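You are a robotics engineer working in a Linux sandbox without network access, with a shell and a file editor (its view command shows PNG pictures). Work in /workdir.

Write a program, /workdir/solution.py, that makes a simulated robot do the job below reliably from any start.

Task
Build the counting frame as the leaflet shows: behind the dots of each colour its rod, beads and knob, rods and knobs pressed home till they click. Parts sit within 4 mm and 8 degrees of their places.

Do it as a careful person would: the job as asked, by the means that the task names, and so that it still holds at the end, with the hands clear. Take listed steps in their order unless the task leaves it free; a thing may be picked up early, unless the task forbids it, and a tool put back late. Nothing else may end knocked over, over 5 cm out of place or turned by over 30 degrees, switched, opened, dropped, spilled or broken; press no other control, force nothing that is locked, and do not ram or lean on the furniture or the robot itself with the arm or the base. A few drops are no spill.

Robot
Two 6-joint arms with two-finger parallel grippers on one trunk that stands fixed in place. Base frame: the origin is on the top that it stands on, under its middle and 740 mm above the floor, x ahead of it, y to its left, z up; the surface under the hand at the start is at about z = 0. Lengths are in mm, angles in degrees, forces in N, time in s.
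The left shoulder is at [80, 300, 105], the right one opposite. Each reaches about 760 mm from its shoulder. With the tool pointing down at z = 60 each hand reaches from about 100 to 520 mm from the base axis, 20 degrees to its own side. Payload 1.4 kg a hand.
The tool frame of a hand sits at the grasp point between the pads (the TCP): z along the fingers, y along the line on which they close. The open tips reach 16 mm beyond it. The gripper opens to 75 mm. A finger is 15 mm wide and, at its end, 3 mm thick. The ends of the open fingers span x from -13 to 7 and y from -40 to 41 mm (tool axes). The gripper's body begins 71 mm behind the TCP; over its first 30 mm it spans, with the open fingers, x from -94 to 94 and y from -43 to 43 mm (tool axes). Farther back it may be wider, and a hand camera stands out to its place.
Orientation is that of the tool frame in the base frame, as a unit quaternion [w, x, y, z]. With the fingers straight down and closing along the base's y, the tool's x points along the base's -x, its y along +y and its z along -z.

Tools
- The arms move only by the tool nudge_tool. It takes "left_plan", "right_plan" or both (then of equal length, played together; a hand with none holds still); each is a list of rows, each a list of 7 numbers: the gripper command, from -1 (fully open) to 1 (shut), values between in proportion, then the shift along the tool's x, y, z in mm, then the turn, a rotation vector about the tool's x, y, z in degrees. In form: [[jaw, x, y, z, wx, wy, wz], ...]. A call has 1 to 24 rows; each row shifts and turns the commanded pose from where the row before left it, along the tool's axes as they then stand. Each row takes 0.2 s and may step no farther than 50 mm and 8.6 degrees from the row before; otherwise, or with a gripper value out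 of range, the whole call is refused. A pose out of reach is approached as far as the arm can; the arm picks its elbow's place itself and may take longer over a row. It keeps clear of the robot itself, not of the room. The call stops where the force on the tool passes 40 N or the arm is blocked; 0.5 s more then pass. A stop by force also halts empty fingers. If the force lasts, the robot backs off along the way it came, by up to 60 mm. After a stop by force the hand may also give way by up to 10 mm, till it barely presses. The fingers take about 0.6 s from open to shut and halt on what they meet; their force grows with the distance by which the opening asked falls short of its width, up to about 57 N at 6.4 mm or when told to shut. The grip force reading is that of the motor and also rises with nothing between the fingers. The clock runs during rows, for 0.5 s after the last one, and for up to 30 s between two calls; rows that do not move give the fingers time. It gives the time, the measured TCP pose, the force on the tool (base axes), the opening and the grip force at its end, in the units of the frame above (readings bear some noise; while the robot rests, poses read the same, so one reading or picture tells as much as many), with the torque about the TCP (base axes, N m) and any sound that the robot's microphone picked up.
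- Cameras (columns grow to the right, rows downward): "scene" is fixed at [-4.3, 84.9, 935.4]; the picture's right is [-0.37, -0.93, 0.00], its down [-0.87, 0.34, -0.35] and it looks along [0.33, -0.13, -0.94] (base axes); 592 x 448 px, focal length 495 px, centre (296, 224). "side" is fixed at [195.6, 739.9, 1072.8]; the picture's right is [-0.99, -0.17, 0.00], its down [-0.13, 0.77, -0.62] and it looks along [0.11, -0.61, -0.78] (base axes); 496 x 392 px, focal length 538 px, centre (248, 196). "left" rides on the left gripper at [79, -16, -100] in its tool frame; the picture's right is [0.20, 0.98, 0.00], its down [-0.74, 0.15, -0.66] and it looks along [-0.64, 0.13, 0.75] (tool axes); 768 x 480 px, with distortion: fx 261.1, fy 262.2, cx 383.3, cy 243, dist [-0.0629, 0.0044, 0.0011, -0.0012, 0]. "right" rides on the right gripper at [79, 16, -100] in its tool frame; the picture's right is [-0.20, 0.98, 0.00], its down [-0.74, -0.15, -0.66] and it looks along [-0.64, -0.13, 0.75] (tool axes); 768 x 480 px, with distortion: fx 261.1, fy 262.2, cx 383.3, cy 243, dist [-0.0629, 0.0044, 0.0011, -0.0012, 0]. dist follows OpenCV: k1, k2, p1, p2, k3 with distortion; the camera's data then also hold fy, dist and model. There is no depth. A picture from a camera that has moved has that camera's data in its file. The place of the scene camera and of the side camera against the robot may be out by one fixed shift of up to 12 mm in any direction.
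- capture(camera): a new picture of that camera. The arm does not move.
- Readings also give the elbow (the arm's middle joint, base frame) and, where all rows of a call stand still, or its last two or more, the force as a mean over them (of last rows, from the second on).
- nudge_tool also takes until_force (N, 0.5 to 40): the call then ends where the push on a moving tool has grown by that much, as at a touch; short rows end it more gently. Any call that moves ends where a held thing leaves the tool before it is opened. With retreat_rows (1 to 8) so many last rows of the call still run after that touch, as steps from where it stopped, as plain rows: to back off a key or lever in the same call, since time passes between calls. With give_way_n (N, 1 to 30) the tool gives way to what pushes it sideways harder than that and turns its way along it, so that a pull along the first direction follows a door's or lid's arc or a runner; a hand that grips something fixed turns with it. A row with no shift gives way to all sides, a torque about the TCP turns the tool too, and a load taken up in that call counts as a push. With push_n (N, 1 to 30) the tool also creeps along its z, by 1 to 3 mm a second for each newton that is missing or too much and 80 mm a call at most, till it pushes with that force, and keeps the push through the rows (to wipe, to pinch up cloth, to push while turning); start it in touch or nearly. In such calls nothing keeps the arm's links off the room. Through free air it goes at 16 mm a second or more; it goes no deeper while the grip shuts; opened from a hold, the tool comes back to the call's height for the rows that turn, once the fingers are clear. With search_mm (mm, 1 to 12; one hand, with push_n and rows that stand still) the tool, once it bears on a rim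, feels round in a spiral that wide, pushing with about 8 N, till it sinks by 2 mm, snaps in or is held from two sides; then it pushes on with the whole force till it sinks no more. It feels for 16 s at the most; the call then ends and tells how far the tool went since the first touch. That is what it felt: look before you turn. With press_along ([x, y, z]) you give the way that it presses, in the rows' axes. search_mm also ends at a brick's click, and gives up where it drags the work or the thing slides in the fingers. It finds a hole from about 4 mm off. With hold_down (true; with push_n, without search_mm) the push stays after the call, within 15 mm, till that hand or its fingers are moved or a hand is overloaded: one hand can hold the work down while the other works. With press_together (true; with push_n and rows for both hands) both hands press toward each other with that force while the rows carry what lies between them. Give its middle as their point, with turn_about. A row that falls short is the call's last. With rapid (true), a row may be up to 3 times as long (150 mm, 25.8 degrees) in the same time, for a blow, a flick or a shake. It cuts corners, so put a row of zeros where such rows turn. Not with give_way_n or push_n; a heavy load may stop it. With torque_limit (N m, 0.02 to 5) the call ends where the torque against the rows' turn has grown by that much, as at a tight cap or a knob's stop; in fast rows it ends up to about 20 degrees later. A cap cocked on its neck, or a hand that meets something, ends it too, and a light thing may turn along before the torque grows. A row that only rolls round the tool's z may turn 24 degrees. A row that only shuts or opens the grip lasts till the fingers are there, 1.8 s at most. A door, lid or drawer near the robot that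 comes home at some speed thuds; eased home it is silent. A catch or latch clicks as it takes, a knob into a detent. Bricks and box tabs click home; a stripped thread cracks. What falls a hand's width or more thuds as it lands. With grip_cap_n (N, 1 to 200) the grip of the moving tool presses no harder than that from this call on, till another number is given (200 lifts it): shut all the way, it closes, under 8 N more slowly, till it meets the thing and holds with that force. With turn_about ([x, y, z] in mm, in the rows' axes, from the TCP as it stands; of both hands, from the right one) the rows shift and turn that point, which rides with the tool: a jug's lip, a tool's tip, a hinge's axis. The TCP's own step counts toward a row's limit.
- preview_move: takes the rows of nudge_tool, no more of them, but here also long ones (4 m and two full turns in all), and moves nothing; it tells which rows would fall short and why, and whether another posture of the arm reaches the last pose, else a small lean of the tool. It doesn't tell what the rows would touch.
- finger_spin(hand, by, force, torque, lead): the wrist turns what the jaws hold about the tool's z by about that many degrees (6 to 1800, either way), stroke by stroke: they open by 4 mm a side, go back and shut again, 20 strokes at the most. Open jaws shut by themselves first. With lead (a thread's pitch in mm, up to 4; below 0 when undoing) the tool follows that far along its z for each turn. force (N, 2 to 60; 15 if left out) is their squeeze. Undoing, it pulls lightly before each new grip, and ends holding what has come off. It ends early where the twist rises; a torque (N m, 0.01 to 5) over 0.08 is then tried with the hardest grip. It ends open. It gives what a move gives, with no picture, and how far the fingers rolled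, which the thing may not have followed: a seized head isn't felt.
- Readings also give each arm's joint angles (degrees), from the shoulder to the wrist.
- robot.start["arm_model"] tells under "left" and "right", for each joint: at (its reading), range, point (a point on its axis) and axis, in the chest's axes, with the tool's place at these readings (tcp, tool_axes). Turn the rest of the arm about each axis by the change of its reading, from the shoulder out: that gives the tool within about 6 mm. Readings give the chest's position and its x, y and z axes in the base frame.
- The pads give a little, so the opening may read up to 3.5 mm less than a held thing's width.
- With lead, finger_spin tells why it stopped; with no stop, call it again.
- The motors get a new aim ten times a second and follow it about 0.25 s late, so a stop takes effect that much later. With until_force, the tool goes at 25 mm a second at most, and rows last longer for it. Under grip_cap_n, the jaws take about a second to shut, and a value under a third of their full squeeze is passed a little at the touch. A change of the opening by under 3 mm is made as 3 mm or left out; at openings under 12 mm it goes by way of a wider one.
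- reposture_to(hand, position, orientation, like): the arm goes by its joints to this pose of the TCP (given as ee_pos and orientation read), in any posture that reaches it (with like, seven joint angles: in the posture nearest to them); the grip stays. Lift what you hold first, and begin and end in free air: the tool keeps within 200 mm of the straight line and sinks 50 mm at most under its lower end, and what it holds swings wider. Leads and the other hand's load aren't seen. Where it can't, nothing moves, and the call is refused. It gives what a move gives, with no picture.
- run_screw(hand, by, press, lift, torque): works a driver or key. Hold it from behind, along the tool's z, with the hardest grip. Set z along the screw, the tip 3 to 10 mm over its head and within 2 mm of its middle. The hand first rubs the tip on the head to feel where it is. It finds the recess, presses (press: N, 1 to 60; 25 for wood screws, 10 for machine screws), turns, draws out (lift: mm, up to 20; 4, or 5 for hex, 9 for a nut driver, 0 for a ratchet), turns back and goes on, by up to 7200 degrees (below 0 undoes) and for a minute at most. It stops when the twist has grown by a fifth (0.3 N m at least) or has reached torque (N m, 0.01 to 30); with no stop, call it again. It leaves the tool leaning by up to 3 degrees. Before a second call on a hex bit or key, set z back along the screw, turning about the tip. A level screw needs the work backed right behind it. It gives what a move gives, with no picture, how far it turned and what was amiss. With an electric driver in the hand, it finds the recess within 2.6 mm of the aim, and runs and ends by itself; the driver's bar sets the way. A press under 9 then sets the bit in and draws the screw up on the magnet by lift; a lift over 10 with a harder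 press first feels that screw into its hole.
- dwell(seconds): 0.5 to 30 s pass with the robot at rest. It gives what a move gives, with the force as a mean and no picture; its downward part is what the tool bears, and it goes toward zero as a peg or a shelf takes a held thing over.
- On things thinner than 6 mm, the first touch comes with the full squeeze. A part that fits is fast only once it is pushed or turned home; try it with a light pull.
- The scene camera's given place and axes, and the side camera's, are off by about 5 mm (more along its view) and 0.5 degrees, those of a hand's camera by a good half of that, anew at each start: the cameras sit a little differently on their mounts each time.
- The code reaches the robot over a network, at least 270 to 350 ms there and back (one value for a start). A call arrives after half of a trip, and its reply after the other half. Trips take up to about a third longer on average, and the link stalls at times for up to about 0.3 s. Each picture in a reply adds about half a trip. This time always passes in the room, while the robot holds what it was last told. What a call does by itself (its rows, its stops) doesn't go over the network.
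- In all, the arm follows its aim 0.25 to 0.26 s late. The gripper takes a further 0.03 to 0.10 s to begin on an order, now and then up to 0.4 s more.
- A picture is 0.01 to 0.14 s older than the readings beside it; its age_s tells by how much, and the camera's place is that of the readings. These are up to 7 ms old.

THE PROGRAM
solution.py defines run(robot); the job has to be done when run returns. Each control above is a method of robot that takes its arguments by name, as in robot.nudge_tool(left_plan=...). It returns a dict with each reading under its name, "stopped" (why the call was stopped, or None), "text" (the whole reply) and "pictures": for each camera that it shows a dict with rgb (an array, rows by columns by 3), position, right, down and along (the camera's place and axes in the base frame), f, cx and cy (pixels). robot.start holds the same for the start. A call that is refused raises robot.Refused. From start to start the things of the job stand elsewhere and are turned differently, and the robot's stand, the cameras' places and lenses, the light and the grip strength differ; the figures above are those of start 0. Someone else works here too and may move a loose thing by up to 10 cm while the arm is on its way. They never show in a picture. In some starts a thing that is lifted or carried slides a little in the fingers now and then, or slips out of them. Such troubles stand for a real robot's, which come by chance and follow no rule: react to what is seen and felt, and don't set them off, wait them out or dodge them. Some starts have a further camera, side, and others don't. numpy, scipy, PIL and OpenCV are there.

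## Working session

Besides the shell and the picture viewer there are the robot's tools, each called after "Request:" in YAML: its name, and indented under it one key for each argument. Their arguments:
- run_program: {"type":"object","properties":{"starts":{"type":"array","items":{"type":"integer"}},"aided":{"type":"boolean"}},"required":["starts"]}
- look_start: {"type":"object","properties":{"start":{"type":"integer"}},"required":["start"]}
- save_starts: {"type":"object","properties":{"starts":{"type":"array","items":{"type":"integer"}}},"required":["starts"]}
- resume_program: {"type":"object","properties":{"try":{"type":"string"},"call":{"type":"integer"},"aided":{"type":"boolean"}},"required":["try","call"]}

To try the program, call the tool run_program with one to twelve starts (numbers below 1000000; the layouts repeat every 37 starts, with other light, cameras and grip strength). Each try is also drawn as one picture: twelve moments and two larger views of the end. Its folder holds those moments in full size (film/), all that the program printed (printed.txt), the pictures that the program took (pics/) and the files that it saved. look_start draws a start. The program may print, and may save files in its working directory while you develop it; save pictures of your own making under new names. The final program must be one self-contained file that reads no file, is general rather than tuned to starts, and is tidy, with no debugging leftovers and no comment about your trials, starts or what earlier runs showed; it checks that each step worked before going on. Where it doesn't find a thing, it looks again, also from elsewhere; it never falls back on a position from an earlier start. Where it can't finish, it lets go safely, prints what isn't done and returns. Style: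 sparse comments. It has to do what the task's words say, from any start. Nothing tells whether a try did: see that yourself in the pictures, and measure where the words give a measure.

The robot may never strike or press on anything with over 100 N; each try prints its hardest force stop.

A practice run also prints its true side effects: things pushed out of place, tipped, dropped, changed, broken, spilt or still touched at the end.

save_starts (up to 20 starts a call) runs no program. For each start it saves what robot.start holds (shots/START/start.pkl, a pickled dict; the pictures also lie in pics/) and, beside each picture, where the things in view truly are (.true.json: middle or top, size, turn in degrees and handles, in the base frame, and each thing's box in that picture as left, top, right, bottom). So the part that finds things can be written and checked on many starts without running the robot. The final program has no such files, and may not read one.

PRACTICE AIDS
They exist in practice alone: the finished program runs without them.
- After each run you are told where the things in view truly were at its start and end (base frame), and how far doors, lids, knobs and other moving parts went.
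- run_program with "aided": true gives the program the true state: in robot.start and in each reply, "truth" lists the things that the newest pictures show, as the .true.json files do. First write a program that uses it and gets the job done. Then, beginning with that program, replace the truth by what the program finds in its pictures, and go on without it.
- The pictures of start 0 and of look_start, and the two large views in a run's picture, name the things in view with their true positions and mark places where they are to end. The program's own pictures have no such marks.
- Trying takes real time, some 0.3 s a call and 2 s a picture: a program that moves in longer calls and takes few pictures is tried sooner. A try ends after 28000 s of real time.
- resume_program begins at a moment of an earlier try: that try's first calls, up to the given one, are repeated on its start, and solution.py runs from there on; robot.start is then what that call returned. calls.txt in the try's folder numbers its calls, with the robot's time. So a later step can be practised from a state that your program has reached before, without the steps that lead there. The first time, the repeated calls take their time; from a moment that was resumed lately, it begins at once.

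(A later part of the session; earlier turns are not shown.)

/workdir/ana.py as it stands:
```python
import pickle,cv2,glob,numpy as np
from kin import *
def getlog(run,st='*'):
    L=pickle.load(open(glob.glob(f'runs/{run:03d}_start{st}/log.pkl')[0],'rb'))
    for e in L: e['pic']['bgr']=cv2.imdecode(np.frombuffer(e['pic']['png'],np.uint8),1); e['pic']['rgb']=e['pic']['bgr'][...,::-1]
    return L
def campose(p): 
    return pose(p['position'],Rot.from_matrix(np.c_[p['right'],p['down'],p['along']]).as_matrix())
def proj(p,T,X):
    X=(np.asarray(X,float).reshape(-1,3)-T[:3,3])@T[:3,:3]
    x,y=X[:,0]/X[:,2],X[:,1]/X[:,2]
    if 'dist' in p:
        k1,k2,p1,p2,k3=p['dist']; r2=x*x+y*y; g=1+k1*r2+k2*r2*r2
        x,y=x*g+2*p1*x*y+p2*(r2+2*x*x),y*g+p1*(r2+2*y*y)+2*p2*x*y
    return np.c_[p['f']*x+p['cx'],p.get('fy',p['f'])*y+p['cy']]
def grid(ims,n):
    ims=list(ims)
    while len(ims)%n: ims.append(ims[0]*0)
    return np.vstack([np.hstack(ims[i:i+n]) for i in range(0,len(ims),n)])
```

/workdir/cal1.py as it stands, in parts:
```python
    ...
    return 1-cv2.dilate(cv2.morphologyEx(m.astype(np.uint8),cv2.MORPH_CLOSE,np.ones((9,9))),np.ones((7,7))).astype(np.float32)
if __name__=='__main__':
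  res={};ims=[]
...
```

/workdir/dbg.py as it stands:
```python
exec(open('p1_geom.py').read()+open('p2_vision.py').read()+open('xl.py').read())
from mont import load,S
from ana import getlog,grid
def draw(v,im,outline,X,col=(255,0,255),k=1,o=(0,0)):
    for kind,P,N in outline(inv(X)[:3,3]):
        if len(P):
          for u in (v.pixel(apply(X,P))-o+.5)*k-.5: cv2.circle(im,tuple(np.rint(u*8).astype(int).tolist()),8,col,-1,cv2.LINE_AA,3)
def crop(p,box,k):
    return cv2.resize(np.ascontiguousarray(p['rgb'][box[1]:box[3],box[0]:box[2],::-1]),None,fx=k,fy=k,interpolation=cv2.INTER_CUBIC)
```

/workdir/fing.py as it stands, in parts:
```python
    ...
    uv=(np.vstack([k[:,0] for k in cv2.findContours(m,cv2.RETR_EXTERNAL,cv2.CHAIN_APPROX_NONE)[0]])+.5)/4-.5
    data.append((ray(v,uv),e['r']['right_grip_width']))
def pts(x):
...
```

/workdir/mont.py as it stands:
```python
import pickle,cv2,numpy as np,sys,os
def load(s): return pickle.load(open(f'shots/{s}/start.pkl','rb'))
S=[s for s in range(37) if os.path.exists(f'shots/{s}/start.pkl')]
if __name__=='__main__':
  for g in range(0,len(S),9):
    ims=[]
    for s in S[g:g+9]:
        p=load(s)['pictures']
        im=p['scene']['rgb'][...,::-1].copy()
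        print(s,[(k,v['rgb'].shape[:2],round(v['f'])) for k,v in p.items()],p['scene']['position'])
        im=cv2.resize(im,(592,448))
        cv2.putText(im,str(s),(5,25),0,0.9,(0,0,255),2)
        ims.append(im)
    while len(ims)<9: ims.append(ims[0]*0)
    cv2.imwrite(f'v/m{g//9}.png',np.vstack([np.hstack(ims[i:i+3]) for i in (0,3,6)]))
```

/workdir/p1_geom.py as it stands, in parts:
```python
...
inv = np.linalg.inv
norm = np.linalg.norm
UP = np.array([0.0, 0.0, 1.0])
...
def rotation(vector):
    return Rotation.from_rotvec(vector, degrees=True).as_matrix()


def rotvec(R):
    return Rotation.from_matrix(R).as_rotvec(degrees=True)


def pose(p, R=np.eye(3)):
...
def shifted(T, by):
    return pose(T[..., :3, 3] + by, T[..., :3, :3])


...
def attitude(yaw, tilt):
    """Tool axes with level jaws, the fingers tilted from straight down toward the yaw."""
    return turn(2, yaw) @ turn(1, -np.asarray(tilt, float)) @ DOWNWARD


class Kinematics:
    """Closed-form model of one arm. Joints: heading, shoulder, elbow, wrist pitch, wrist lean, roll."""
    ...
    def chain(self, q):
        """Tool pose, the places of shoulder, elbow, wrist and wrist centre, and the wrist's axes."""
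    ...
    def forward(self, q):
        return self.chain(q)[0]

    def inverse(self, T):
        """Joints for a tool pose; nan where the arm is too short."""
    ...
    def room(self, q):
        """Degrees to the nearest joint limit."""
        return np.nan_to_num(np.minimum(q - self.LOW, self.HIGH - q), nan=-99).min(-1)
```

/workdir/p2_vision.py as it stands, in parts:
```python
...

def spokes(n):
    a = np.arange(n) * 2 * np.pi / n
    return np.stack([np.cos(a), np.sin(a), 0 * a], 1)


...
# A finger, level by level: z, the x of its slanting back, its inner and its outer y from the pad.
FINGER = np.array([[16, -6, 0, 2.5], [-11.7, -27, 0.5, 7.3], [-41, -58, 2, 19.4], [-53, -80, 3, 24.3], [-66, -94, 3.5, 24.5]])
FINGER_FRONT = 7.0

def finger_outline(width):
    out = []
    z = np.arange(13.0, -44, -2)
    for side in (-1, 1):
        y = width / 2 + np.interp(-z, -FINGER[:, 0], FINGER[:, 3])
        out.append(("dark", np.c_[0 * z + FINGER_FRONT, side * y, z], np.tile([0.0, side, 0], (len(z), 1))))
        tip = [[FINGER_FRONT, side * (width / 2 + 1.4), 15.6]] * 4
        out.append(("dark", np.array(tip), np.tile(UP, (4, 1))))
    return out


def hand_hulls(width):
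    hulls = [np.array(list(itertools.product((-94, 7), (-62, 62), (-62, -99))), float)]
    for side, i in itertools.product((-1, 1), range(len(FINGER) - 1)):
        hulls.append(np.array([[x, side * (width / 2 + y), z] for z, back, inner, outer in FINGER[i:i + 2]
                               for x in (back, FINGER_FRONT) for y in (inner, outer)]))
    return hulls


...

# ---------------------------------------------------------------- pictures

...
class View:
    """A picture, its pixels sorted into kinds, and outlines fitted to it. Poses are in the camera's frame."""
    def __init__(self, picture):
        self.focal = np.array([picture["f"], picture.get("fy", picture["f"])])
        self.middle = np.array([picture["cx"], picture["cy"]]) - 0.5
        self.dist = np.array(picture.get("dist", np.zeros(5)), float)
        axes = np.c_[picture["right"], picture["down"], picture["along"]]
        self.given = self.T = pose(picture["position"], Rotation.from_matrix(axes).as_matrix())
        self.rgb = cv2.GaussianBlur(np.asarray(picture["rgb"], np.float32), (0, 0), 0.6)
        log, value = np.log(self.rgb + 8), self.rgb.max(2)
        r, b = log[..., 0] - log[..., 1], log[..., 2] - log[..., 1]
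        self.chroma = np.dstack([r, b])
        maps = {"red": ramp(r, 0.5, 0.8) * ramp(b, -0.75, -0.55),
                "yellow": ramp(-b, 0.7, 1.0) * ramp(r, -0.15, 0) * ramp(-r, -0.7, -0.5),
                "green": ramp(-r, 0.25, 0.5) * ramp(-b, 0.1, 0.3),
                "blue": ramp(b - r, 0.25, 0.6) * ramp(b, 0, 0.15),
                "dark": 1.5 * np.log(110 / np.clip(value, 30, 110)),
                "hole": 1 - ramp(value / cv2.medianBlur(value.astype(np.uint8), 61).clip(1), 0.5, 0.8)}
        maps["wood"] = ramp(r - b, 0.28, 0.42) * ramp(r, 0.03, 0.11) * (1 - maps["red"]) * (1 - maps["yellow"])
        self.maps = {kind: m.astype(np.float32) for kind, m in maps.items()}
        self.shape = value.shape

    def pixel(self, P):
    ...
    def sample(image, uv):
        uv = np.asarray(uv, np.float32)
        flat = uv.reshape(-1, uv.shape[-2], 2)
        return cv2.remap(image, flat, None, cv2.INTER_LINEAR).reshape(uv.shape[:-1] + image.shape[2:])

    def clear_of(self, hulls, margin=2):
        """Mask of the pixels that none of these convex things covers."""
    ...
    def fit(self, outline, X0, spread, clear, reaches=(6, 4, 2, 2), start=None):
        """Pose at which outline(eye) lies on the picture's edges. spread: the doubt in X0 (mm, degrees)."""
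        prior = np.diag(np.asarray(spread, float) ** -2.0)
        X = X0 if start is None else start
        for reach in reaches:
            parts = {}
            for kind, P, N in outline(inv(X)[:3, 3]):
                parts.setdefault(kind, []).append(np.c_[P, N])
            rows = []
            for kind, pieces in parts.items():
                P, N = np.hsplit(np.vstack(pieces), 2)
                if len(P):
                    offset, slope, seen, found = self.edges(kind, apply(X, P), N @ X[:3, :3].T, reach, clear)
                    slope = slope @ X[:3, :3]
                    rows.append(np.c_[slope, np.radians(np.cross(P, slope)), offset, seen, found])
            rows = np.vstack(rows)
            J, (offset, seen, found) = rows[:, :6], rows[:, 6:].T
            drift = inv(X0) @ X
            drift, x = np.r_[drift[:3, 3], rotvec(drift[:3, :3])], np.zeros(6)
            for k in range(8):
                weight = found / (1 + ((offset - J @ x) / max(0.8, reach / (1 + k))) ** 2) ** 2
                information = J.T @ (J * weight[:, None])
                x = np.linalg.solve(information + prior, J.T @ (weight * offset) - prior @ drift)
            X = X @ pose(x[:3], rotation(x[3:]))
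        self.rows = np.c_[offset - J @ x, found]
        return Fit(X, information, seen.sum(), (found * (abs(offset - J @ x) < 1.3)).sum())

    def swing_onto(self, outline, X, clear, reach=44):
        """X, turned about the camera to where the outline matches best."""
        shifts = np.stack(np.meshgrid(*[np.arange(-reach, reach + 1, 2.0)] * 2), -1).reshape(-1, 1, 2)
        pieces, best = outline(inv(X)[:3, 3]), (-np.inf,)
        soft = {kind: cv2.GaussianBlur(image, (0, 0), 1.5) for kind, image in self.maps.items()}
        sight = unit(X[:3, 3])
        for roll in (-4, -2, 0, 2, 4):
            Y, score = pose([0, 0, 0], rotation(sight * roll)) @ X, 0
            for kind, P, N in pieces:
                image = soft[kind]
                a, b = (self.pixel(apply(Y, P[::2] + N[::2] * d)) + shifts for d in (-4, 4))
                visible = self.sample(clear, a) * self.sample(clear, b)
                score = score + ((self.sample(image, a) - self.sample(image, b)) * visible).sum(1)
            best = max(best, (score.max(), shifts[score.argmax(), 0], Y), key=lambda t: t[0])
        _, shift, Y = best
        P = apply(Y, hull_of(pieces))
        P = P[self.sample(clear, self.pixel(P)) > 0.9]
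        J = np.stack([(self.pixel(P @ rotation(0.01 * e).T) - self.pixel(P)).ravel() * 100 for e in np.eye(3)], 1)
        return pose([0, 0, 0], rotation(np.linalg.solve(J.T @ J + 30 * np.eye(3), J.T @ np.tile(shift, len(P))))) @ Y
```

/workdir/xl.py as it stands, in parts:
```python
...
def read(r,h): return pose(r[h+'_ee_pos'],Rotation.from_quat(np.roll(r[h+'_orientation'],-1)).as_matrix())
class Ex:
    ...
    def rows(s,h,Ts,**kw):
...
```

View /workdir/v/a.png

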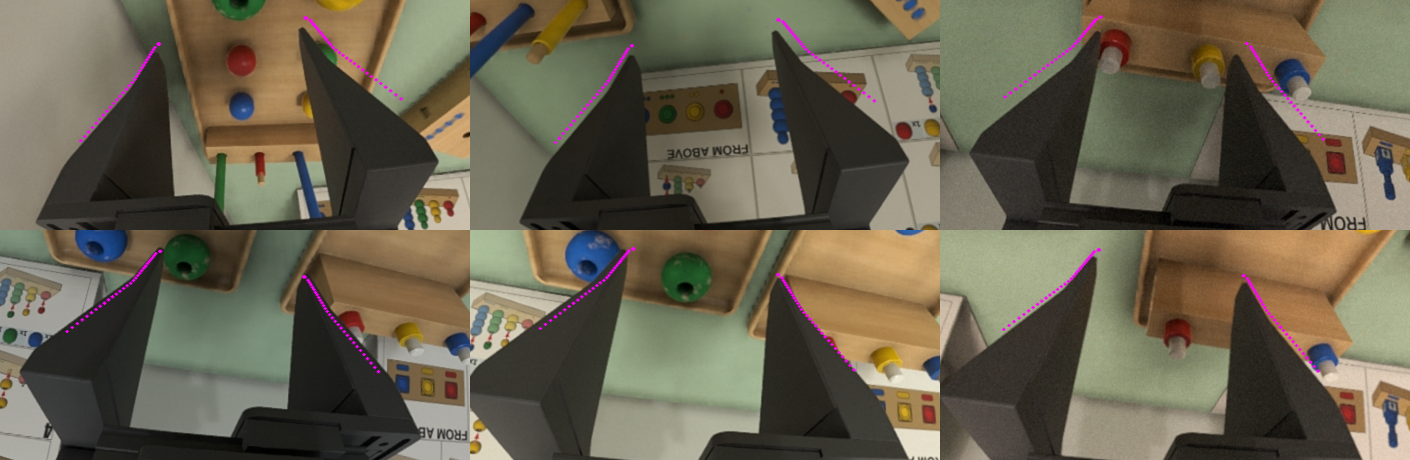

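```bash
cd /workdir; python - <<'E'
s=open('p2_vision.py').read()
a=s.index('def finger_outline');b=s.index('def hand_hulls')
s=s[:a]+'''def finger_outline(width):
    out = []
    z = np.arange(13.0, -44, -2)
    back, inner, outer = (np.interp(-z, -FINGER[:, 0], FINGER[:, i]) for i in (1, 2, 3))
    for side in (-1, 1):
        way = np.tile([0.0, side, 0], (len(z), 1))
        out.append(("dark", np.c_[0 * z + FINGER_FRONT, side * (width / 2 + outer), z], way))
        out.append(("dark", np.c_[back, side * (width / 2 + inner), z][z > -30], -way[z > -30]))
        out.append(("dark", np.tile([FINGER_FRONT, side * (width / 2 + 1.4), 15.6], (4, 1)), np.tile(UP, (4, 1))))
    return out


'''+s[b:]
a=s.index('    def swing_onto')
s=s[:a]+'''    def best_of(self, outline, poses, clear, gap):
        """The pose, of many near one another, at which the outline matches best."""
        score = 0
        for kind, P, N in outline(inv(poses[len(poses) // 2])[:3, 3]):
            if len(P):
                a, b = (self.pixel((P + N * d) @ poses[:, :3, :3].transpose(0, 2, 1) + poses[:, None, :3, 3])
                        for d in (-gap, gap))
                step = self.sample(self.maps[kind], a) - self.sample(self.maps[kind], b)
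                score = score + (np.minimum(step, 0.7) * self.sample(clear, a) * self.sample(clear, b)).sum(1)
        return poses[np.argmax(score)]
'''
s=s.replace('''def spokes(n):''','''def lattice(*axes):
    """All combinations of values; each axis is given as (reach, step)."""
    values = [np.arange(-round(reach / step), round(reach / step) + 1) * step for reach, step in axes]
    return np.array(list(itertools.product(*values)), float)


def spokes(n):''')
open('p2_vision.py','w').write(s)
E
cat > t1.py <<'E'
exec(open('dbg.py').read())
import time
def mount(p,M,w):
    v=View(p);o=lambda e:finger_outline(w);c=v.clear_of([])
    X=v.best_of(o,shifted(inv(M),lattice((12,1.2),(12,1.2),(8,4))),c,1.5)
    f=v.fit(o,inv(M),[3,3,4,.1,.1,.1],c,(5,3,2,2),X)
    return v,o,f
if __name__=='__main__':
  bad=[];out={'left':[],'right':[]};R={'left':[],'right':[]}
  for s in S:
    st=load(s)
    for h in ('left','right'):
        p=st['pictures'][h];M=inv(read(st,h))@View(p).given
        t=time.time();v,o,f=mount(p,M,st[h+'_grip_width']);t=time.time()-t
        out[h].append(np.r_[f.X[:3,3]-inv(M)[:3,3],inv(f.X)[:3,3],f.share,v.rows[v.rows[:,1]>0,0].std()])
        R[h].append(np.where(v.rows[:,1]>0,v.rows[:,0],np.nan))
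        if f.share<.7:
            b=(150,190,620,400);im=crop(p,b,1);draw(v,im,o,f.X,o=b[:2]);cv2.putText(im,'%d %.2f'%(s,f.share),(5,20),0,.6,(0,0,255),2);bad.append(im)
  if bad: cv2.imwrite('v/a.png',grid(bad[:9],3))
  print(t,len(bad))
  for h in out: print(h,np.mean(out[h],0),np.std(out[h],0),np.min(out[h],0),np.max(out[h],0),np.nanmedian(R[h],0).round(1).reshape(2,-1),sep='\n')
  for run,s in((5,0),(5,7),(5,17),(6,13)):
   L=getlog(run,s)
   for h in ('left','right'):
    O=[]
    for e in L:
        if e['cam']!=h: continue
        M=inv(read(e['r'],h))@View(e['pic']).given
        v,o,f=mount(e['pic'],M,e['r'][h+'_grip_width'])
        O.append(np.r_[f.X[:3,3]-inv(M)[:3,3],f.share,e['r'][h+'_grip_width']])
    if O: print(s,h,len(O),np.mean(O,0),np.std(O,0))
    if run==6 and O: print(np.array(O))
E
python t1.py
```

```text
0.05503439903259277 3
left
[ -0.24   1.9   -2.38  78.62 -16.14 -98.04   0.93   0.66]
[1.42 1.78 3.48 2.54 1.39 2.8  0.09 0.18]
[  -3.36   -1.64  -10.64   73.9   -19.65 -103.33    0.56    0.41]
[  2.94   5.78   7.08  86.9  -14.01 -91.24   1.     1.17]
[[-0.3 -0.4 -0.5 -0.4 -0.4 -0.4 -0.4 -0.5 -0.3 -0.3 -0.2 -0.2 -0.1  0.1 -0.1 -0.  -0.   0.   0.1  0.   0.1  0.2  0.2  0.3  0.4  0.6  0.6  0.6  0.8  0.1  0.2  0.3  0.4
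   0.6  0.8  0.8  0.7  0.6  0.6  0.5  0.4  0.3  0.2  0.1 -0.  -0.1 -0.3 -0.4 -0.5 -0.7 -0.9 -0.1 -0.1 -0.1 -0.1]
 [-0.6 -0.5 -0.3 -0.4 -0.3 -0.3 -0.3 -0.3 -0.3 -0.3 -0.4 -0.2 -0.1 -0.1 -0.1 -0.1 -0.  -0.   0.1  0.2  0.2  0.3  0.2  0.2  0.2  0.3  0.6  0.5  0.7 -0.5 -0.2 -0.   0.1
   0.4  0.5  0.6  0.7  0.7  0.6  0.7  0.8  0.7  0.6  0.4  0.2 -0.1 -0.2 -0.4 -0.7 -0.8 -1.1 -0.  -0.  -0.  -0. ]]
right
[  0.56   1.22  -1.75  78.45  15.89 -97.39   0.9    0.67]
[2.11 1.94 2.57 2.28 1.8  2.07 0.08 0.17]
[  -3.14   -3.32   -7.75   74.19   12.26 -102.19    0.67    0.42]
[  4.18   5.07   2.6   83.19  19.39 -93.59   1.     1.07]
[[-0.4 -0.4 -0.4 -0.4 -0.4 -0.4 -0.4 -0.4 -0.3 -0.3 -0.3 -0.3 -0.  -0.   0.2  0.1  0.1  0.1  0.1  0.1  0.1  0.1  0.1  0.2  0.2  0.3  0.3  0.3  0.3 -0.  -0.   0.3  0.5
   0.7  0.8  0.9  0.9  1.   1.   1.1  1.   1.   0.9  0.7  0.5  0.3  0.1 -0.1 -0.3 -0.5 -0.7  0.   0.   0.   0. ]
 [-0.5 -0.5 -0.4 -0.4 -0.3 -0.4 -0.4 -0.3 -0.3 -0.3 -0.2 -0.3 -0.  -0.  -0.1  0.   0.1  0.1  0.1  0.2  0.2  0.2  0.3  0.4  0.3  0.5  0.5  0.5  0.5  0.1  0.2  0.3  0.5
   0.6  0.7  0.7  0.7  0.6  0.6  0.5  0.5  0.4  0.2  0.3  0.1 -0.1 -0.1 -0.4 -0.5 -0.6 -0.8 -0.1 -0.1 -0.1 -0.1]]
0 left 16 [ 1.25  0.32  1.49  0.92 75.  ] [0.32 0.64 1.16 0.06 0.  ]
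0 right 42 [ 2.1  0.8 -0.4  0.9 75. ] [0.72 0.7  1.52 0.1  0.  ]
7 left 16 [ 0.29  2.52 -5.83  0.86 75.  ] [0.39 0.8  0.97 0.15 0.  ]
7 right 42 [-1.32  0.4  -3.11  0.92 75.  ] [0.78 0.24 0.47 0.06 0.  ]
17 left 15 [-1.78  2.09 -0.14  0.8  75.  ] [0.41 2.14 1.22 0.23 0.  ]
17 right 42 [ 1.07 -0.29 -1.84  0.92 75.  ] [0.71 0.3  0.49 0.05 0.  ]
13 left 3 [ 0.91  3.35 -1.68  0.91 75.  ] [0.07 0.22 0.73 0.09 0.  ]
[[ 1.02  3.49 -2.69  0.79 75.  ]
 [ 0.84  3.04 -1.41  0.94 75.  ]
 [ 0.89  3.52 -0.95  1.   75.  ]]
13 right 6 [ 0.76  0.51 -3.35  0.55 37.52] [ 0.52  1.52  5.6   0.22 25.59]
[[  0.59  -1.56  -1.62   0.33  75.  ]
 [ -0.1   -1.25   1.02   0.37  59.9 ]
 [  1.03   1.56  -5.57   0.76  45.1 ]
 [  1.01   2.02  -8.48   0.66  30.  ]
 [  1.54   2.24 -10.91   0.85  15.1 ]
 [  0.46   0.06   5.48   0.3    0.  ]]
```

```bash
cd /workdir; cat > t2.py <<'E'
__name__='x';exec(open('t1.py').read())
ims=[]
for e in getlog(6,13):
    if e['cam']!='right': continue
    h='right';M=inv(read(e['r'],h))@View(e['pic']).given
    v,o,f=mount(e['pic'],M,e['r'][h+'_grip_width'])
    b=(200,180,580,370);im=crop(e['pic'],b,2);draw(v,im,o,f.X,k=2,o=b[:2]);ims.append(im)
cv2.imwrite('v/a.png',grid(ims[:4],2))
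E
python t2.py
```

```text
(no output)
```

View /workdir/v/a.png

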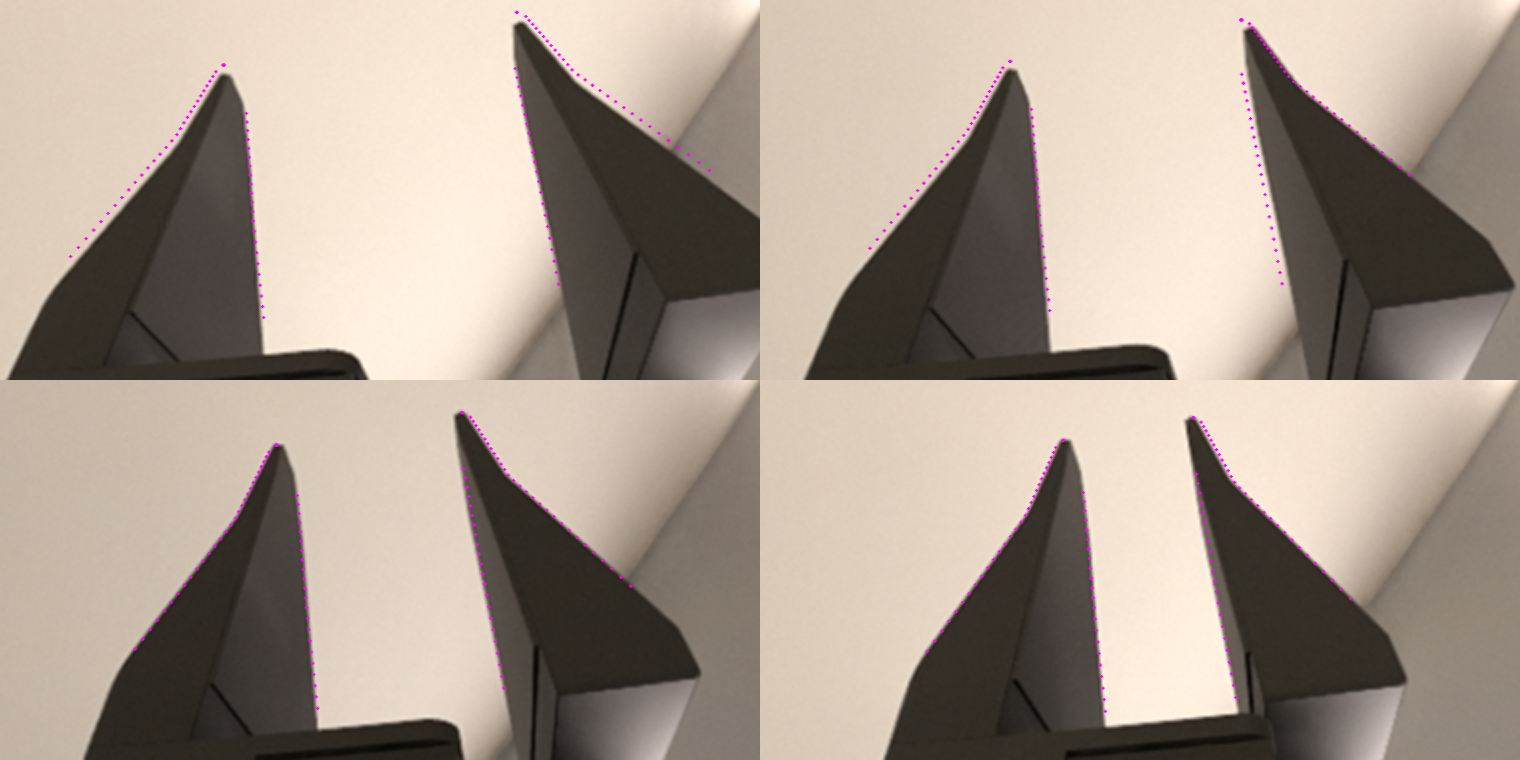

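```bash
cd /workdir; python - <<'E'
s=open('p2_vision.py').read()
a=s.index('    def best_of')
s=s[:a]+'''    def best_of(self, outline, poses, clear, gap):
        """The pose, of many near one another, at which the outline matches best."""
        score, soft = 0, {}
        for kind, P, N in outline(inv(poses[len(poses) // 2])[:3, 3]):
            if len(P):
                if kind not in soft:
                    soft[kind] = cv2.GaussianBlur(self.maps[kind], (0, 0), 2)
                a, b = (self.pixel((P + N * d) @ poses[:, :3, :3].transpose(0, 2, 1) + poses[:, None, :3, 3])
                        for d in (-gap, gap))
                step = np.tanh(self.sample(soft[kind], a) - self.sample(soft[kind], b))
                score = score + (step * self.sample(clear, a) * self.sample(clear, b)).sum(1)
        return poses[np.argmax(score)]
'''
s=s.replace("max(0.8, reach / (1 + k))","max(0.8, reach * 0.85 ** k)")
s=s.replace("self.rows = np.c_[offset - J @ x, found]","self.rows = np.c_[offset - J @ x, found, J]")
open('p2_vision.py','w').write(s)
E
cat > t2.py <<'E'
__name__='x';exec(open('t1.py').read())
D=[]
def add(p,M,w,g):
    v,o,f=mount(p,M,w)
    O=o(0);P=np.vstack([a[1] for a in O]);N=np.vstack([a[2] for a in O]);kind=np.concatenate([[i%3]*len(a[1]) for i,a in enumerate(O)])
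    d=(inv(inv(M))@f.X)[:3,3]
    r,fo,J=v.rows[:,0],v.rows[:,1]>0,v.rows[:,2:5]
    B=[]
    for k,knots in ((0,[-44,-28,-11.7,2,16]),(1,[-30,-11.7,2,16]),(2,[0])):
        for i in range(len(knots)): B.append((kind==k)*np.interp(P[:,2],knots,np.eye(len(knots))[i])*(J*N).sum(1))
    ok=fo&(abs(r)<1.5)
    if f.share>.7: D.append((g,(r+J@d)[ok],J[ok],np.array(B).T[ok]))
    return np.r_[d,f.share]
g=0;A=[]
for s in S:
    st=load(s)
    for h in ('left','right'):
        p=st['pictures'][h];M=inv(read(st,h))@View(p).given;A.append(add(p,M,st[h+'_grip_width'],g));g+=1
print(np.mean(A,0),np.std(A,0),np.min(A,0))
for e in getlog(6,13):
    h=e['cam']
    if h=='right' and e['r'][h+'_grip_width']>20:
        for _ in range(5): a=add(e['pic'],inv(read(e['r'],h))@View(e['pic']).given,e['r'][h+'_grip_width'],g)
        print(a)
g+=1;n=3*g+10;H=np.diag([2.5**-2]*(3*g)+[.3]*10);b=np.zeros(n)
for k,r,J,B in D:
    F=np.zeros((len(r),n));F[:,3*k:3*k+3]=J;F[:,-10:]=B;H+=F.T@F*.3;b+=F.T@r*.3
x=np.linalg.solve(H,b);print(x[-10:],x[:-10].reshape(-1,3).mean(0),x[:-10].reshape(-1,3).std(0),x[-13:-10])
E
python t2.py
```

```text
[ 0.07  0.17 -2.5   0.91] [2.52 1.94 2.57 0.09] [-9.5  -3.46 -9.87  0.56]
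[ 0.76  1.16 -3.33  0.9 ]
[3.37 0.24 5.   0.47]
[ 2.42  1.53 -5.49  0.76]
[ 3.7   1.8  -7.63  0.66]
[ 1.62  1.28  0.9   0.6   0.46 -0.93 -0.3  -0.21 -0.81 -1.67] [-0.64  0.17 -0.12] [2.52 1.91 2.46] [ 0.56  0.92 -1.18]
```

```bash
cd /workdir; python - <<'E'
s=open('p2_vision.py').read()
s=s.replace("FINGER = np.array([[16, -6, 0, 2.5], [-11.7, -27, 0.5, 7.3], [-41, -58, 2, 19.4], [-53, -80, 3, 24.3], [-66, -94, 3.5, 24.5]])",
"FINGER = np.array([[14, -6, 0.6, 2.5], [0, -17, 0.2, 4.9], [-13.7, -27, 0.7, 7.3], [-43, -58, 3, 19.8],\n                   [-55, -80, 3.5, 24.6], [-68, -94, 3.5, 24.6]])")
s=s.replace("z = np.arange(13.0, -44, -2)","z = np.arange(11.0, -44, -2)").replace("15.6], (4, 1)","13.7], (4, 1)")
s=s.replace("1.5 * np.log(110 / np.clip(value, 30, 110))","1.5 * np.log(160 / np.clip(value, 30, 160))")
open('p2_vision.py','w').write(s)
E
python t2.py; cat > t3.py <<'E'
__name__='x';exec(open('t1.py').read())
for run,s in((5,0),(5,7),(5,17)):
   L=getlog(run,s)
   for h in ('left','right'):
    E=[e for e in L if e['cam']==h];M=inv(read(E[0]['r'],h))@View(E[0]['pic']).given
    for k in range(3):
        p=dict(E[0]['pic'],rgb=np.mean([e['pic']['rgb'] for e in E[k::3][:6]],0))
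        v,o,f=mount(p,M,75);print(s,h,(M@f.X)[:3,3],round(f.share,2),end=' | ')
    print()
E
python t3.py
```

```text
[-0.07  0.18 -0.61  0.93] [2.53 1.94 2.55 0.07] [-9.73 -3.43 -7.91  0.59]
[ 0.71  1.13 -1.15  1.  ]
[ 1.06  1.14 -1.94  1.  ]
[ 1.48  1.21 -1.95  0.99]
[ 2.95  1.64 -4.52  0.93]
[ 1.28  1.12  0.88  0.6   0.43 -0.27 -0.12 -0.27 -0.12 -0.26] [-1.15  0.18  1.  ] [2.54 1.92 2.47] [-0.04  0.87  0.24]
0 left [-0.24  1.88  4.  ] 1.0 | 0 left [-0.3   1.94  4.26] 1.0 | 0 left [-0.28  1.89  4.16] 1.0 | 
0 right [-2.18  2.54  1.54] 1.0 | 0 right [-2.27  2.52  1.79] 1.0 | 0 right [-2.08  2.55  1.34] 1.0 | 
7 left [ 1.73 -0.12 -4.05] 1.0 | 7 left [ 1.71 -0.13 -4.05] 1.0 | 7 left [ 1.73 -0.14 -4.04] 1.0 | 
7 right [ 1.35 -0.09 -0.01] 1.0 | 7 right [ 1.36 -0.1  -0.04] 1.0 | 7 right [ 1.34 -0.1   0.04] 1.0 | 
17 left [-2.28 -1.73 -0.6 ] 1.0 | 17 left [-2.24 -1.75 -0.72] 0.99 | 17 left [-2.25 -1.73 -0.61] 1.0 | 
17 right [0.48 1.4  1.37] 1.0 | 17 right [0.47 1.39 1.46] 0.99 | 17 right [0.43 1.4  1.48] 1.0 | 
```

```bash
cd /workdir; python - <<'E'
s=open('p1_geom.py').read()
s+='''
    def loads(self, q):
        """Gravity's torque on each joint (N m)."""
        T, P, wrist = self.chain(q)
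        middles = np.concatenate([(P[..., :3, :] + P[..., 1:, :]) / 2, (T @ [-42, 0, -120, 1])[..., None, :3]], -2)
        weights = np.array([1.5, 1.0, 0.45, 0.9])[:, None] * UP * -0.0098
        out = np.zeros(np.shape(q))
        for j in range(4):
            moment = np.cross(middles[..., j:, :] - P[..., j, None, :], weights[j:]).sum(-2)
            out[..., j + 1] = (moment * wrist[..., int(j < 3)]).sum(-1)
        return out
'''
open('p1_geom.py','w').write(s)
E
cat > p3_arm.py <<'E'


# ---------------------------------------------------------------- the arms

class Trouble(Exception):
    """A step did not work."""


class Arm:
    """One arm. Its methods take true poses and joints; the error model turns them into the motors' own."""
    FRICTION = np.array([0.22, 0.7, 0.35, 0.5, 0.35, 0.3])
    # Joint offsets (degrees), sag (degrees per N m), and the camera's turn about and shift against the TCP.
    USUAL = np.r_[np.zeros(6), 0, 0.1, 0.3, 0.4, 0.65, 0, np.zeros(6)]
    DOUBT = np.r_[[3.0] * 6, 1e-3, 0.08, 0.15, 0.3, 0.4, 1e-3, [0.35] * 3, [0.6] * 3]

    def __init__(self, robot, side):
        start = robot.start
        self.robot, self.side = robot, side
        self.kin = Kinematics(start["arm_model"][side], np.array(start["chest position"], float))
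        self.errors = self.USUAL.copy()
        self.friction = self.FRICTION.copy()
        self.opening = 75.0
        self.take_readings(start)
        self.aim = self.read.copy()
        self.mount = inv(self.kin.forward(self.read)) @ View(start["pictures"][side]).given

    def take_readings(self, reply):
        quaternion = np.roll(reply[self.side + "_orientation"], -1)
        self.read = self.kin.inverse(pose(reply[self.side + "_ee_pos"], Rotation.from_quat(quaternion).as_matrix()))
        self.width = reply[self.side + "_grip_width"]
        self.force = np.array(reply[self.side + "_force"], float)
        self.reply = reply

    def bend(self, q, errors=None):
        errors = self.errors if errors is None else errors
        return errors[:6] + errors[6:12] * self.kin.loads(q)

    def lens(self, errors=None):
        """The camera in the tool's frame."""
        errors = self.errors if errors is None else errors
        return pose(errors[15:], rotation(errors[12:15])) @ self.mount

    @property
    def joints(self):
        return self.read + self.bend(self.read)

    @property
    def tool(self):
        return self.kin.forward(self.joints)

    def as_read(self, q):
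        return q - self.bend(q - self.bend(q))

    def send(self, aims, **options):
        """Play these joint aims, one a row. Returns why it stopped, if it did."""
        jaw = float(np.clip(1 - self.opening / 37.5, -1, 1))
        for i in range(0, len(aims), 24):
            T = self.kin.forward(np.vstack([self.aim, aims[i:i + 24]]))
            steps = inv(T[:-1]) @ T[1:]
            rows = np.c_[np.full(len(steps), jaw), steps[:, :3, 3], rotvec(steps[:, :3, :3])]
            self.take_readings(self.robot.nudge_tool(**{self.side + "_plan": rows.tolist()}, **options))
            self.aim = aims[i:i + 24][-1].copy()
            if self.reply["stopped"]:
                self.aim = self.read.copy()
                return self.reply["stopped"]
        return None

    def aims_for(self, path, speed):
        """Rows along a joint path, eased at both ends, each joint led by as much as its friction holds it back."""
        path = np.vstack([self.read, self.as_read(np.atleast_2d(path))])
        T = self.kin.forward(path)
        turned = norm(rotvec(T[:-1, :3, :3].transpose(0, 2, 1) @ T[1:, :3, :3]), axis=1)
        lengths = np.max([norm(np.diff(T[:, :3, 3], axis=0), axis=1), 5.5 * turned,
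                          5.5 * abs(np.diff(path, axis=0)).max(1)], 0)
        way = np.r_[0, np.cumsum(lengths + 1e-6)]
        steps = [1.5]
        while 2 * sum(steps) < way[-1]:
            steps.append(min(steps[-1] * 1.5 + 1, speed))
        marks = np.cumsum(steps + steps[::-1]) * way[-1] / (2 * sum(steps))
        rows = np.stack([np.interp(marks, way, joint) for joint in path.T], 1)
        lead, rest, aims = self.aim - self.read, self.read.copy(), []
        for i, q in enumerate(rows):
            ahead = rows[min(i + 1, len(rows) - 1)] - rest
            going = abs(ahead) > 0.08
            lead = np.where(going, np.sign(ahead) * self.friction, lead)
            rest = np.where(going, q, rest)
            aims.append(rest + lead)
        return np.array(aims)

    def follow(self, path, speed=30, **options):
        before = self.read
        stopped = self.send(self.aims_for(path, speed), **options)
        moved = (abs(self.read - before) > 0.3) & (not stopped)
        lag = np.clip(abs(self.aim - self.read), 0.5 * self.FRICTION, 1.8 * self.FRICTION)
        self.friction += 0.2 * moved * (lag - self.friction)
        return stopped

    def line(self, goal):
        """Joints along the straight way to a pose."""
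        here = self.tool
        shift, spin = goal[:3, 3] - here[:3, 3], rotvec(goal[:3, :3] @ here[:3, :3].T)
        s = np.linspace(0, 1, 2 + int(max(norm(shift) / 8, norm(spin) / 3)))[1:, None]
        return self.kin.inverse(pose(here[:3, 3] + s * shift, rotation(s * spin) @ here[:3, :3]))

    def grip(self, opening, rows=3, **options):
        self.opening = opening
        return self.send(np.tile(self.aim, (rows, 1)), **options)

    def look(self):
        view = View(self.robot.capture(camera=self.side)["pictures"][self.side])
        view.T = self.tool @ self.lens()
        return view
E
cat > e.py <<'E'
np.set_printoptions(precision=2,suppress=True,linewidth=170)
def run(robot):
    a=Arm(robot,'right');rng=np.random.default_rng(1);K=a.kin
    a.follow([0,10,60,80,0,0]);E=[];Dn=[]
    for i in range(14):
        while True:
            G=pose([rng.uniform(250,400),rng.uniform(-150,50),rng.uniform(190,240)],attitude(rng.uniform(-10,70),rng.uniform(15,40)))
            if K.room(a.as_read(K.inverse(G)))>5 and K.room(a.as_read(K.inverse(shifted(G,[0,0,-70]))))>5: break
        e=[]
        a.follow(K.inverse(G));e.append(a.tool[:3,3]-G[:3,3])
        for k in range(3):
            a.follow(K.inverse(G));e.append(a.tool[:3,3]-G[:3,3]);lag=a.aim-a.read
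        for k in range(4):
            G=shifted(G,[0,0,-15]);a.follow(a.line(G),4);e.append(a.tool[:3,3]-G[:3,3])
            if k==1: print(i,'lag',a.aim-a.read,'err',a.joints-K.inverse(G),a.force)
        robot.dwell(seconds=1);a.take_readings(robot.dwell(seconds=.5));e.append(a.tool[:3,3]-G[:3,3])
        E.append(e);a.follow(a.line(shifted(G,[0,0,60])))
    E=np.array(E);print(a.friction);print(np.c_[E.mean(0),E.std(0),abs(E).max(0)]);print(a.reply['time_s'])
E
cat p1_geom.py p2_vision.py p3_arm.py e.py > solution.py
```

```text
(no output)
```

Request:
run_program:
  starts: [0,7]

```text
start 0: the program ran to its end; ended at 355 s after 155 calls; force stops 0; side effects: none; picture: runs/008_start0/film.png
truly, at the start (base frame, mm): counting frame base middle [341.0, -7.0, 18.0], turned -156.0 degrees; red dough bead middle [396.0, 277.0, 22.0], turned 92.0 degrees; yellow dough bead middle [270.0, -212.0, 22.0], turned 137.0 degrees; yellow dough bead middle [249.0, 270.0, 22.0], turned -80.0 degrees; green dough bead middle [323.0, 271.0, 22.0], turned -174.0 degrees; green dough bead middle [471.0, 277.0, 22.0], turned -33.0 degrees; green dough bead middle [274.0, -290.0, 22.0], turned 106.0 degrees; blue dough bead middle [248.0, 187.0, 22.0], turned -127.0 degrees; blue dough bead middle [326.0, 188.0, 22.0], turned 14.0 degrees; blue dough bead middle [470.0, 196.0, 22.0], turned 155.0 degrees; blue dough bead middle [397.0, 194.0, 22.0], turned -64.0 degrees; red rod middle [483.0, -276.0, 43.0], turned -90.0 degrees; red knob middle [346.0, -292.0, 20.0], turned -90.0 degrees; yellow rod middle [483.0, -180.0, 60.0], turned -90.0 degrees; yellow knob middle [413.0, -212.0, 20.0], turned -90.0 degrees; green rod middle [483.0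, -324.0, 77.0], turned -90.0 degrees
truly, at the end (base frame, mm): counting frame base middle [341.0, -7.0, 18.0], turned -156.0 degrees; red dough bead middle [396.0, 277.0, 22.0], turned 92.0 degrees; yellow dough bead middle [270.0, -212.0, 22.0], turned 137.0 degrees; yellow dough bead middle [249.0, 270.0, 22.0], turned -80.0 degrees; green dough bead middle [323.0, 271.0, 22.0], turned -174.0 degrees; green dough bead middle [471.0, 277.0, 22.0], turned -33.0 degrees; green dough bead middle [274.0, -290.0, 22.0], turned 106.0 degrees; blue dough bead middle [248.0, 187.0, 22.0], turned -127.0 degrees; blue dough bead middle [326.0, 188.0, 22.0], turned 14.0 degrees; blue dough bead middle [470.0, 196.0, 22.0], turned 155.0 degrees; blue dough bead middle [397.0, 194.0, 22.0], turned -64.0 degrees; red rod middle [483.0, -276.0, 43.0], turned -90.0 degrees; red knob middle [346.0, -292.0, 20.0], turned -90.0 degrees; yellow rod middle [483.0, -180.0, 60.0], turned -90.0 degrees; yellow knob middle [413.0, -212.0, 20.0], turned -90.0 degrees; green rod middle [483.0, -324.0, 77.0], turned -90.0 degrees
0 lag [ 0.05 -0.81  0.52 -0.61  0.13  0.29] err [ 0.13  0.13 -0.03  0.07  0.11 -0.09] [3.9 4.4 2.7]
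1 lag [-0.24 -0.78  0.76 -0.89  0.47  0.33] err [ 0.05  0.09 -0.24  0.32 -0.27 -0.15] [5.7 3.8 4.1]
2 lag [ 0.13 -0.56  0.52 -0.81 -0.39  0.25] err [ 0.03 -0.01 -0.05  0.17  0.07 -0.04] [2.4 1.6 2.8]
3 lag [ 0.05 -0.22  0.23 -0.59 -0.29  0.2 ] err [ 0.06 -0.24  0.24 -0.02 -0.05 -0.04] [3.3 0.9 2.2]
4 lag [ 0.06 -0.37  0.58 -1.18 -0.23  0.21] err [ 0.09 -0.08 -0.12  0.6  -0.11  0.08] [3.4 3.1 2.6]
5 lag [-0.03 -0.18  0.55 -0.98 -0.18  0.32] err [ 0.18 -0.2  -0.17  0.47 -0.12 -0.12] [3.  1.2 2.8]
6 lag [ 0.1  -0.34  0.22 -0.76 -0.21  0.32] err [ 0.06 -0.26  0.18  0.23 -0.07 -0.12] [2.3 5.1 3.8]
7 lag [-0.28 -0.65  0.79 -1.31  0.3   0.35] err [ 0.1   0.12 -0.33  0.7  -0.03 -0.15] [1.8 2.3 3.1]
8 lag [-0.13 -0.86  0.66 -1.07  0.22  0.37] err [ 0.03  0.37 -0.19  0.5   0.06 -0.15] [3.9 4.8 3. ]
9 lag [-0.27 -0.25  0.16 -0.54  0.47  0.52] err [ 0.14 -0.36  0.34 -0.18 -0.25 -0.31] [2.4 4.1 2.3]
10 lag [-0.47  0.33  0.42 -0.9   0.55  0.65] err [ 0.25 -0.78  0.04  0.18 -0.26 -0.33] [1.4 0.3 1.8]
11 lag [-0.55 -0.05  0.61 -0.99  0.44  0.6 ] err [ 0.34 -0.41 -0.13  0.31 -0.09 -0.29] [1.2 1.5 2.6]
12 lag [-0.38 -0.79  0.95 -1.19  0.58  0.69] err [ 0.25  0.39 -0.49  0.55 -0.23 -0.4 ] [1.5 1.4 3. ]
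13 lag [-0.47 -0.44  0.61 -0.72  0.47  0.67] err [ 0.31 -0.04 -0.08  0.   -0.12 -0.4 ] [1.5 3.2 2.7]
[0.23 0.43 0.47 0.59 0.42 0.35]
[[-1.38 -0.41  0.32  1.52  1.19  1.02  3.08  3.12  1.87]
 [-0.69 -0.32 -0.31  0.86  0.88  1.08  2.07  2.1   1.99]
 [-0.6  -0.25 -0.38  0.81  0.81  1.12  1.99  2.07  2.23]
 [-0.66 -0.51 -0.19  0.83  0.83  1.15  2.38  2.09  2.2 ]
 [-1.07 -0.55  0.2   0.6   0.68  0.81  2.36  1.62  1.83]
 [-1.27 -0.2   0.46  0.57  0.7   1.12  2.33  1.37  2.81]
 [-0.98 -0.18  0.39  0.47  0.83  0.66  1.97  1.5   1.6 ]
 [-1.05 -0.12  0.54  0.61  0.76  0.71  2.08  1.59  1.99]
 [-1.13 -0.21  0.41  0.62  0.75  0.68  2.18  1.39  1.8 ]]
355.3

start 7: the program ran to its end; ended at 370 s after 155 calls; force stops 0; side effects: none; picture: runs/008_start7/film.png
truly, at the start (base frame, mm): counting frame base middle [251.0, -28.0, 18.0], turned 38.0 degrees; red dough bead middle [396.0, 293.0, 22.0], turned 92.0 degrees; yellow dough bead middle [228.0, -251.0, 22.0], turned 139.0 degrees; yellow dough bead middle [250.0, 287.0, 22.0], turned -80.0 degrees; green dough bead middle [324.0, 287.0, 22.0], turned -174.0 degrees; green dough bead middle [471.0, 293.0, 22.0], turned -33.0 degrees; green dough bead middle [235.0, -329.0, 22.0], turned 108.0 degrees; blue dough bead middle [248.0, 204.0, 22.0], turned -127.0 degrees; blue dough bead middle [327.0, 204.0, 22.0], turned 14.0 degrees; blue dough bead middle [471.0, 212.0, 22.0], turned 155.0 degrees; blue dough bead middle [397.0, 211.0, 22.0], turned -64.0 degrees; red rod middle [443.0, -306.0, 43.0], turned -88.0 degrees; red knob middle [307.0, -328.0, 20.0], turned -88.0 degrees; yellow rod middle [439.0, -210.0, 60.0], turned -88.0 degrees; yellow knob middle [370.0, -245.0, 20.0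], turned -88.0 degrees; green rod middle [445.0, -354.0, 77.0], turned -88.0 degrees
truly, at the end (base frame, mm): counting frame base middle [251.0, -28.0, 18.0], turned 38.0 degrees; red dough bead middle [396.0, 293.0, 22.0], turned 92.0 degrees; yellow dough bead middle [228.0, -251.0, 22.0], turned 139.0 degrees; yellow dough bead middle [250.0, 287.0, 22.0], turned -80.0 degrees; green dough bead middle [324.0, 287.0, 22.0], turned -174.0 degrees; green dough bead middle [471.0, 293.0, 22.0], turned -33.0 degrees; green dough bead middle [235.0, -329.0, 22.0], turned 108.0 degrees; blue dough bead middle [248.0, 204.0, 22.0], turned -127.0 degrees; blue dough bead middle [327.0, 204.0, 22.0], turned 14.0 degrees; blue dough bead middle [471.0, 212.0, 22.0], turned 155.0 degrees; blue dough bead middle [397.0, 211.0, 22.0], turned -64.0 degrees; red rod middle [443.0, -306.0, 43.0], turned -88.0 degrees; red knob middle [307.0, -328.0, 20.0], turned -88.0 degrees; yellow rod middle [439.0, -210.0, 60.0], turned -88.0 degrees; yellow knob middle [370.0, -245.0, 20.0], turned -88.0 degrees; green rod middle [445.0, -354.0, 77.0], turned -88.0 degrees
0 lag [ 0.17 -0.98  0.75 -0.62  0.24  0.27] err [-0.03  0.45 -0.47  0.26  0.05  0.02] [4.  5.1 3.9]
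1 lag [ 0.13 -1.57  1.7  -1.3   0.2  -0.2 ] err [ 0.03  0.76 -1.17  0.76  0.03 -0.08] [4.4 3.  3.1]
2 lag [ 0.33 -0.72  0.65 -0.37 -0.38  0.01] err [-0.21 -0.17 -0.1  -0.19  0.11  0.26] [1.9 1.7 1. ]
3 lag [ 0.21 -0.49  0.14  0.13  0.24  0.2 ] err [-0.07 -0.22  0.37 -0.62  0.09  0.07] [2.  1.4 2.7]
4 lag [ 0.29 -0.94  0.92 -0.99 -0.34  0.4 ] err [-0.12  0.35 -0.46  0.43 -0.02 -0.09] [2.3 3.7 2.3]
5 lag [-0.09 -0.72  0.71 -0.53  0.36  0.24] err [-0.09  0.19 -0.22 -0.03 -0.01  0.1 ] [3.2 1.4 2.9]
6 lag [ 0.18 -1.33  1.54 -1.29 -0.39  0.27] err [ 0.    0.73 -1.07  0.8   0.03  0.08] [3.7 4.4 3.5]
7 lag [-0.03 -0.95  1.19 -1.11  0.22  0.43] err [-0.12  0.23 -0.62  0.55  0.07 -0.11] [1.2 3.4 3. ]
8 lag [-0.14 -1.54  1.66 -1.16  0.41  0.54] err [-0.02  0.86 -1.14  0.54 -0.1  -0.19] [6.6 7.7 5.3]
9 lag [ 0.22 -0.82  0.92 -0.55  0.35  0.3 ] err [-0.01 -0.05 -0.37 -0.08 -0.04 -0.06] [1.8 2.2 1.6]
10 lag [-0.11 -0.61  1.07 -0.83  0.55  0.4 ] err [-0.08 -0.05 -0.5   0.19 -0.21 -0.16] [1.5 2.3 4.1]
11 lag [ 0.27 -0.58  0.74 -0.49  0.29 -0.15] err [-0.1   0.06 -0.22 -0.21  0.01 -0.01] [3.6 3.5 4.4]
12 lag [ 0.17 -0.76  0.83 -0.61  0.43  0.19] err [ 0.09  0.29 -0.3   0.15 -0.15  0.03] [1.3 4.1 2.5]
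13 lag [ 0.18 -0.79  1.08 -0.89  0.36  0.18] err [ 0.06  0.1  -0.49  0.23 -0.02  0.08] [2.9 2.3 3.6]
[0.26 0.76 0.53 0.65 0.34 0.29]
[[ 0.53 -0.29  0.14  1.4   0.92  0.89  2.44  1.55  2.22]
 [ 0.71 -0.21  0.07  0.7   0.79  1.2   2.04  1.96  2.89]
 [ 0.57 -0.16  0.24  0.62  0.95  1.22  1.69  1.86  2.2 ]
 [ 0.87 -0.15  0.67  0.5   0.58  1.44  1.64  1.01  3.49]
 [ 0.88  0.42  0.24  0.48  0.65  1.33  1.84  1.75  2.74]
 [ 0.87  0.39  0.72  0.41  0.57  1.17  1.64  1.27  2.87]
 [ 0.9   0.67  0.9   0.79  0.73  1.23  3.15  1.8   3.44]
 [ 0.93  0.53  1.37  0.68  0.85  0.82  2.67  1.74  2.35]
 [ 0.83  0.45  1.23  0.71  0.82  0.76  2.68  1.58  2.17]]
369.7
```

```bash
cd /workdir; python - <<'E'
s=open('p3_arm.py').read()
a=s.index('    def aims_for');b=s.index('    def line')
s=s[:a]+'''    def rows_along(self, path, speed):
        """Joints row by row, eased at both ends."""
        path = np.vstack([self.read, self.as_read(np.atleast_2d(path))])
        T = self.kin.forward(path)
        turned = norm(rotvec(T[:-1, :3, :3].transpose(0, 2, 1) @ T[1:, :3, :3]), axis=1)
        lengths = np.max([norm(np.diff(T[:, :3, 3], axis=0), axis=1), 5.5 * turned,
                          5.5 * abs(np.diff(path, axis=0)).max(1)], 0)
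        way = np.r_[0, np.cumsum(lengths + 1e-6)]
        steps = [1.5]
        while 2 * sum(steps) < way[-1]:
            steps.append(min(steps[-1] * 1.5 + 1, speed))
        marks = np.cumsum(steps + steps[::-1]) * way[-1] / (2 * sum(steps))
        return np.stack([np.interp(marks, way, joint) for joint in path.T], 1)

    def follow(self, path, speed=30, **options):
        """Go along a joint path, each joint led by as much as its friction holds it back."""
        rows, rest, aims = self.rows_along(path, speed), self.read.copy(), []
        lead, way = self.aim - self.read, np.zeros(6)
        for q, following in zip(rows, np.vstack([rows[1:], rows[-1]])):
            going = abs(following - rest) > 0.06
            way = np.where(going, np.sign(following - rest), way)
            lead = np.where(going, way * self.friction, lead)
            rest = np.where(going, q, rest)
            aims.append(rest + lead)
        stopped = self.send(np.array(aims), **options)
        if not stopped:
            surplus = np.clip(self.aim - self.read - way * self.friction, -1, 1) * abs(way)
            self.aim -= 0.7 * surplus
            self.friction = np.clip(self.friction + 0.1 * way * surplus, 0.6 * self.FRICTION, 1.5 * self.FRICTION)
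        return stopped

'''+s[b:]
open('p3_arm.py','w').write(s)
E
sed -i "s/if k==1: print.*/pass/" e.py
cat p1_geom.py p2_vision.py p3_arm.py e.py > solution.py
```

```text
(no output)
```

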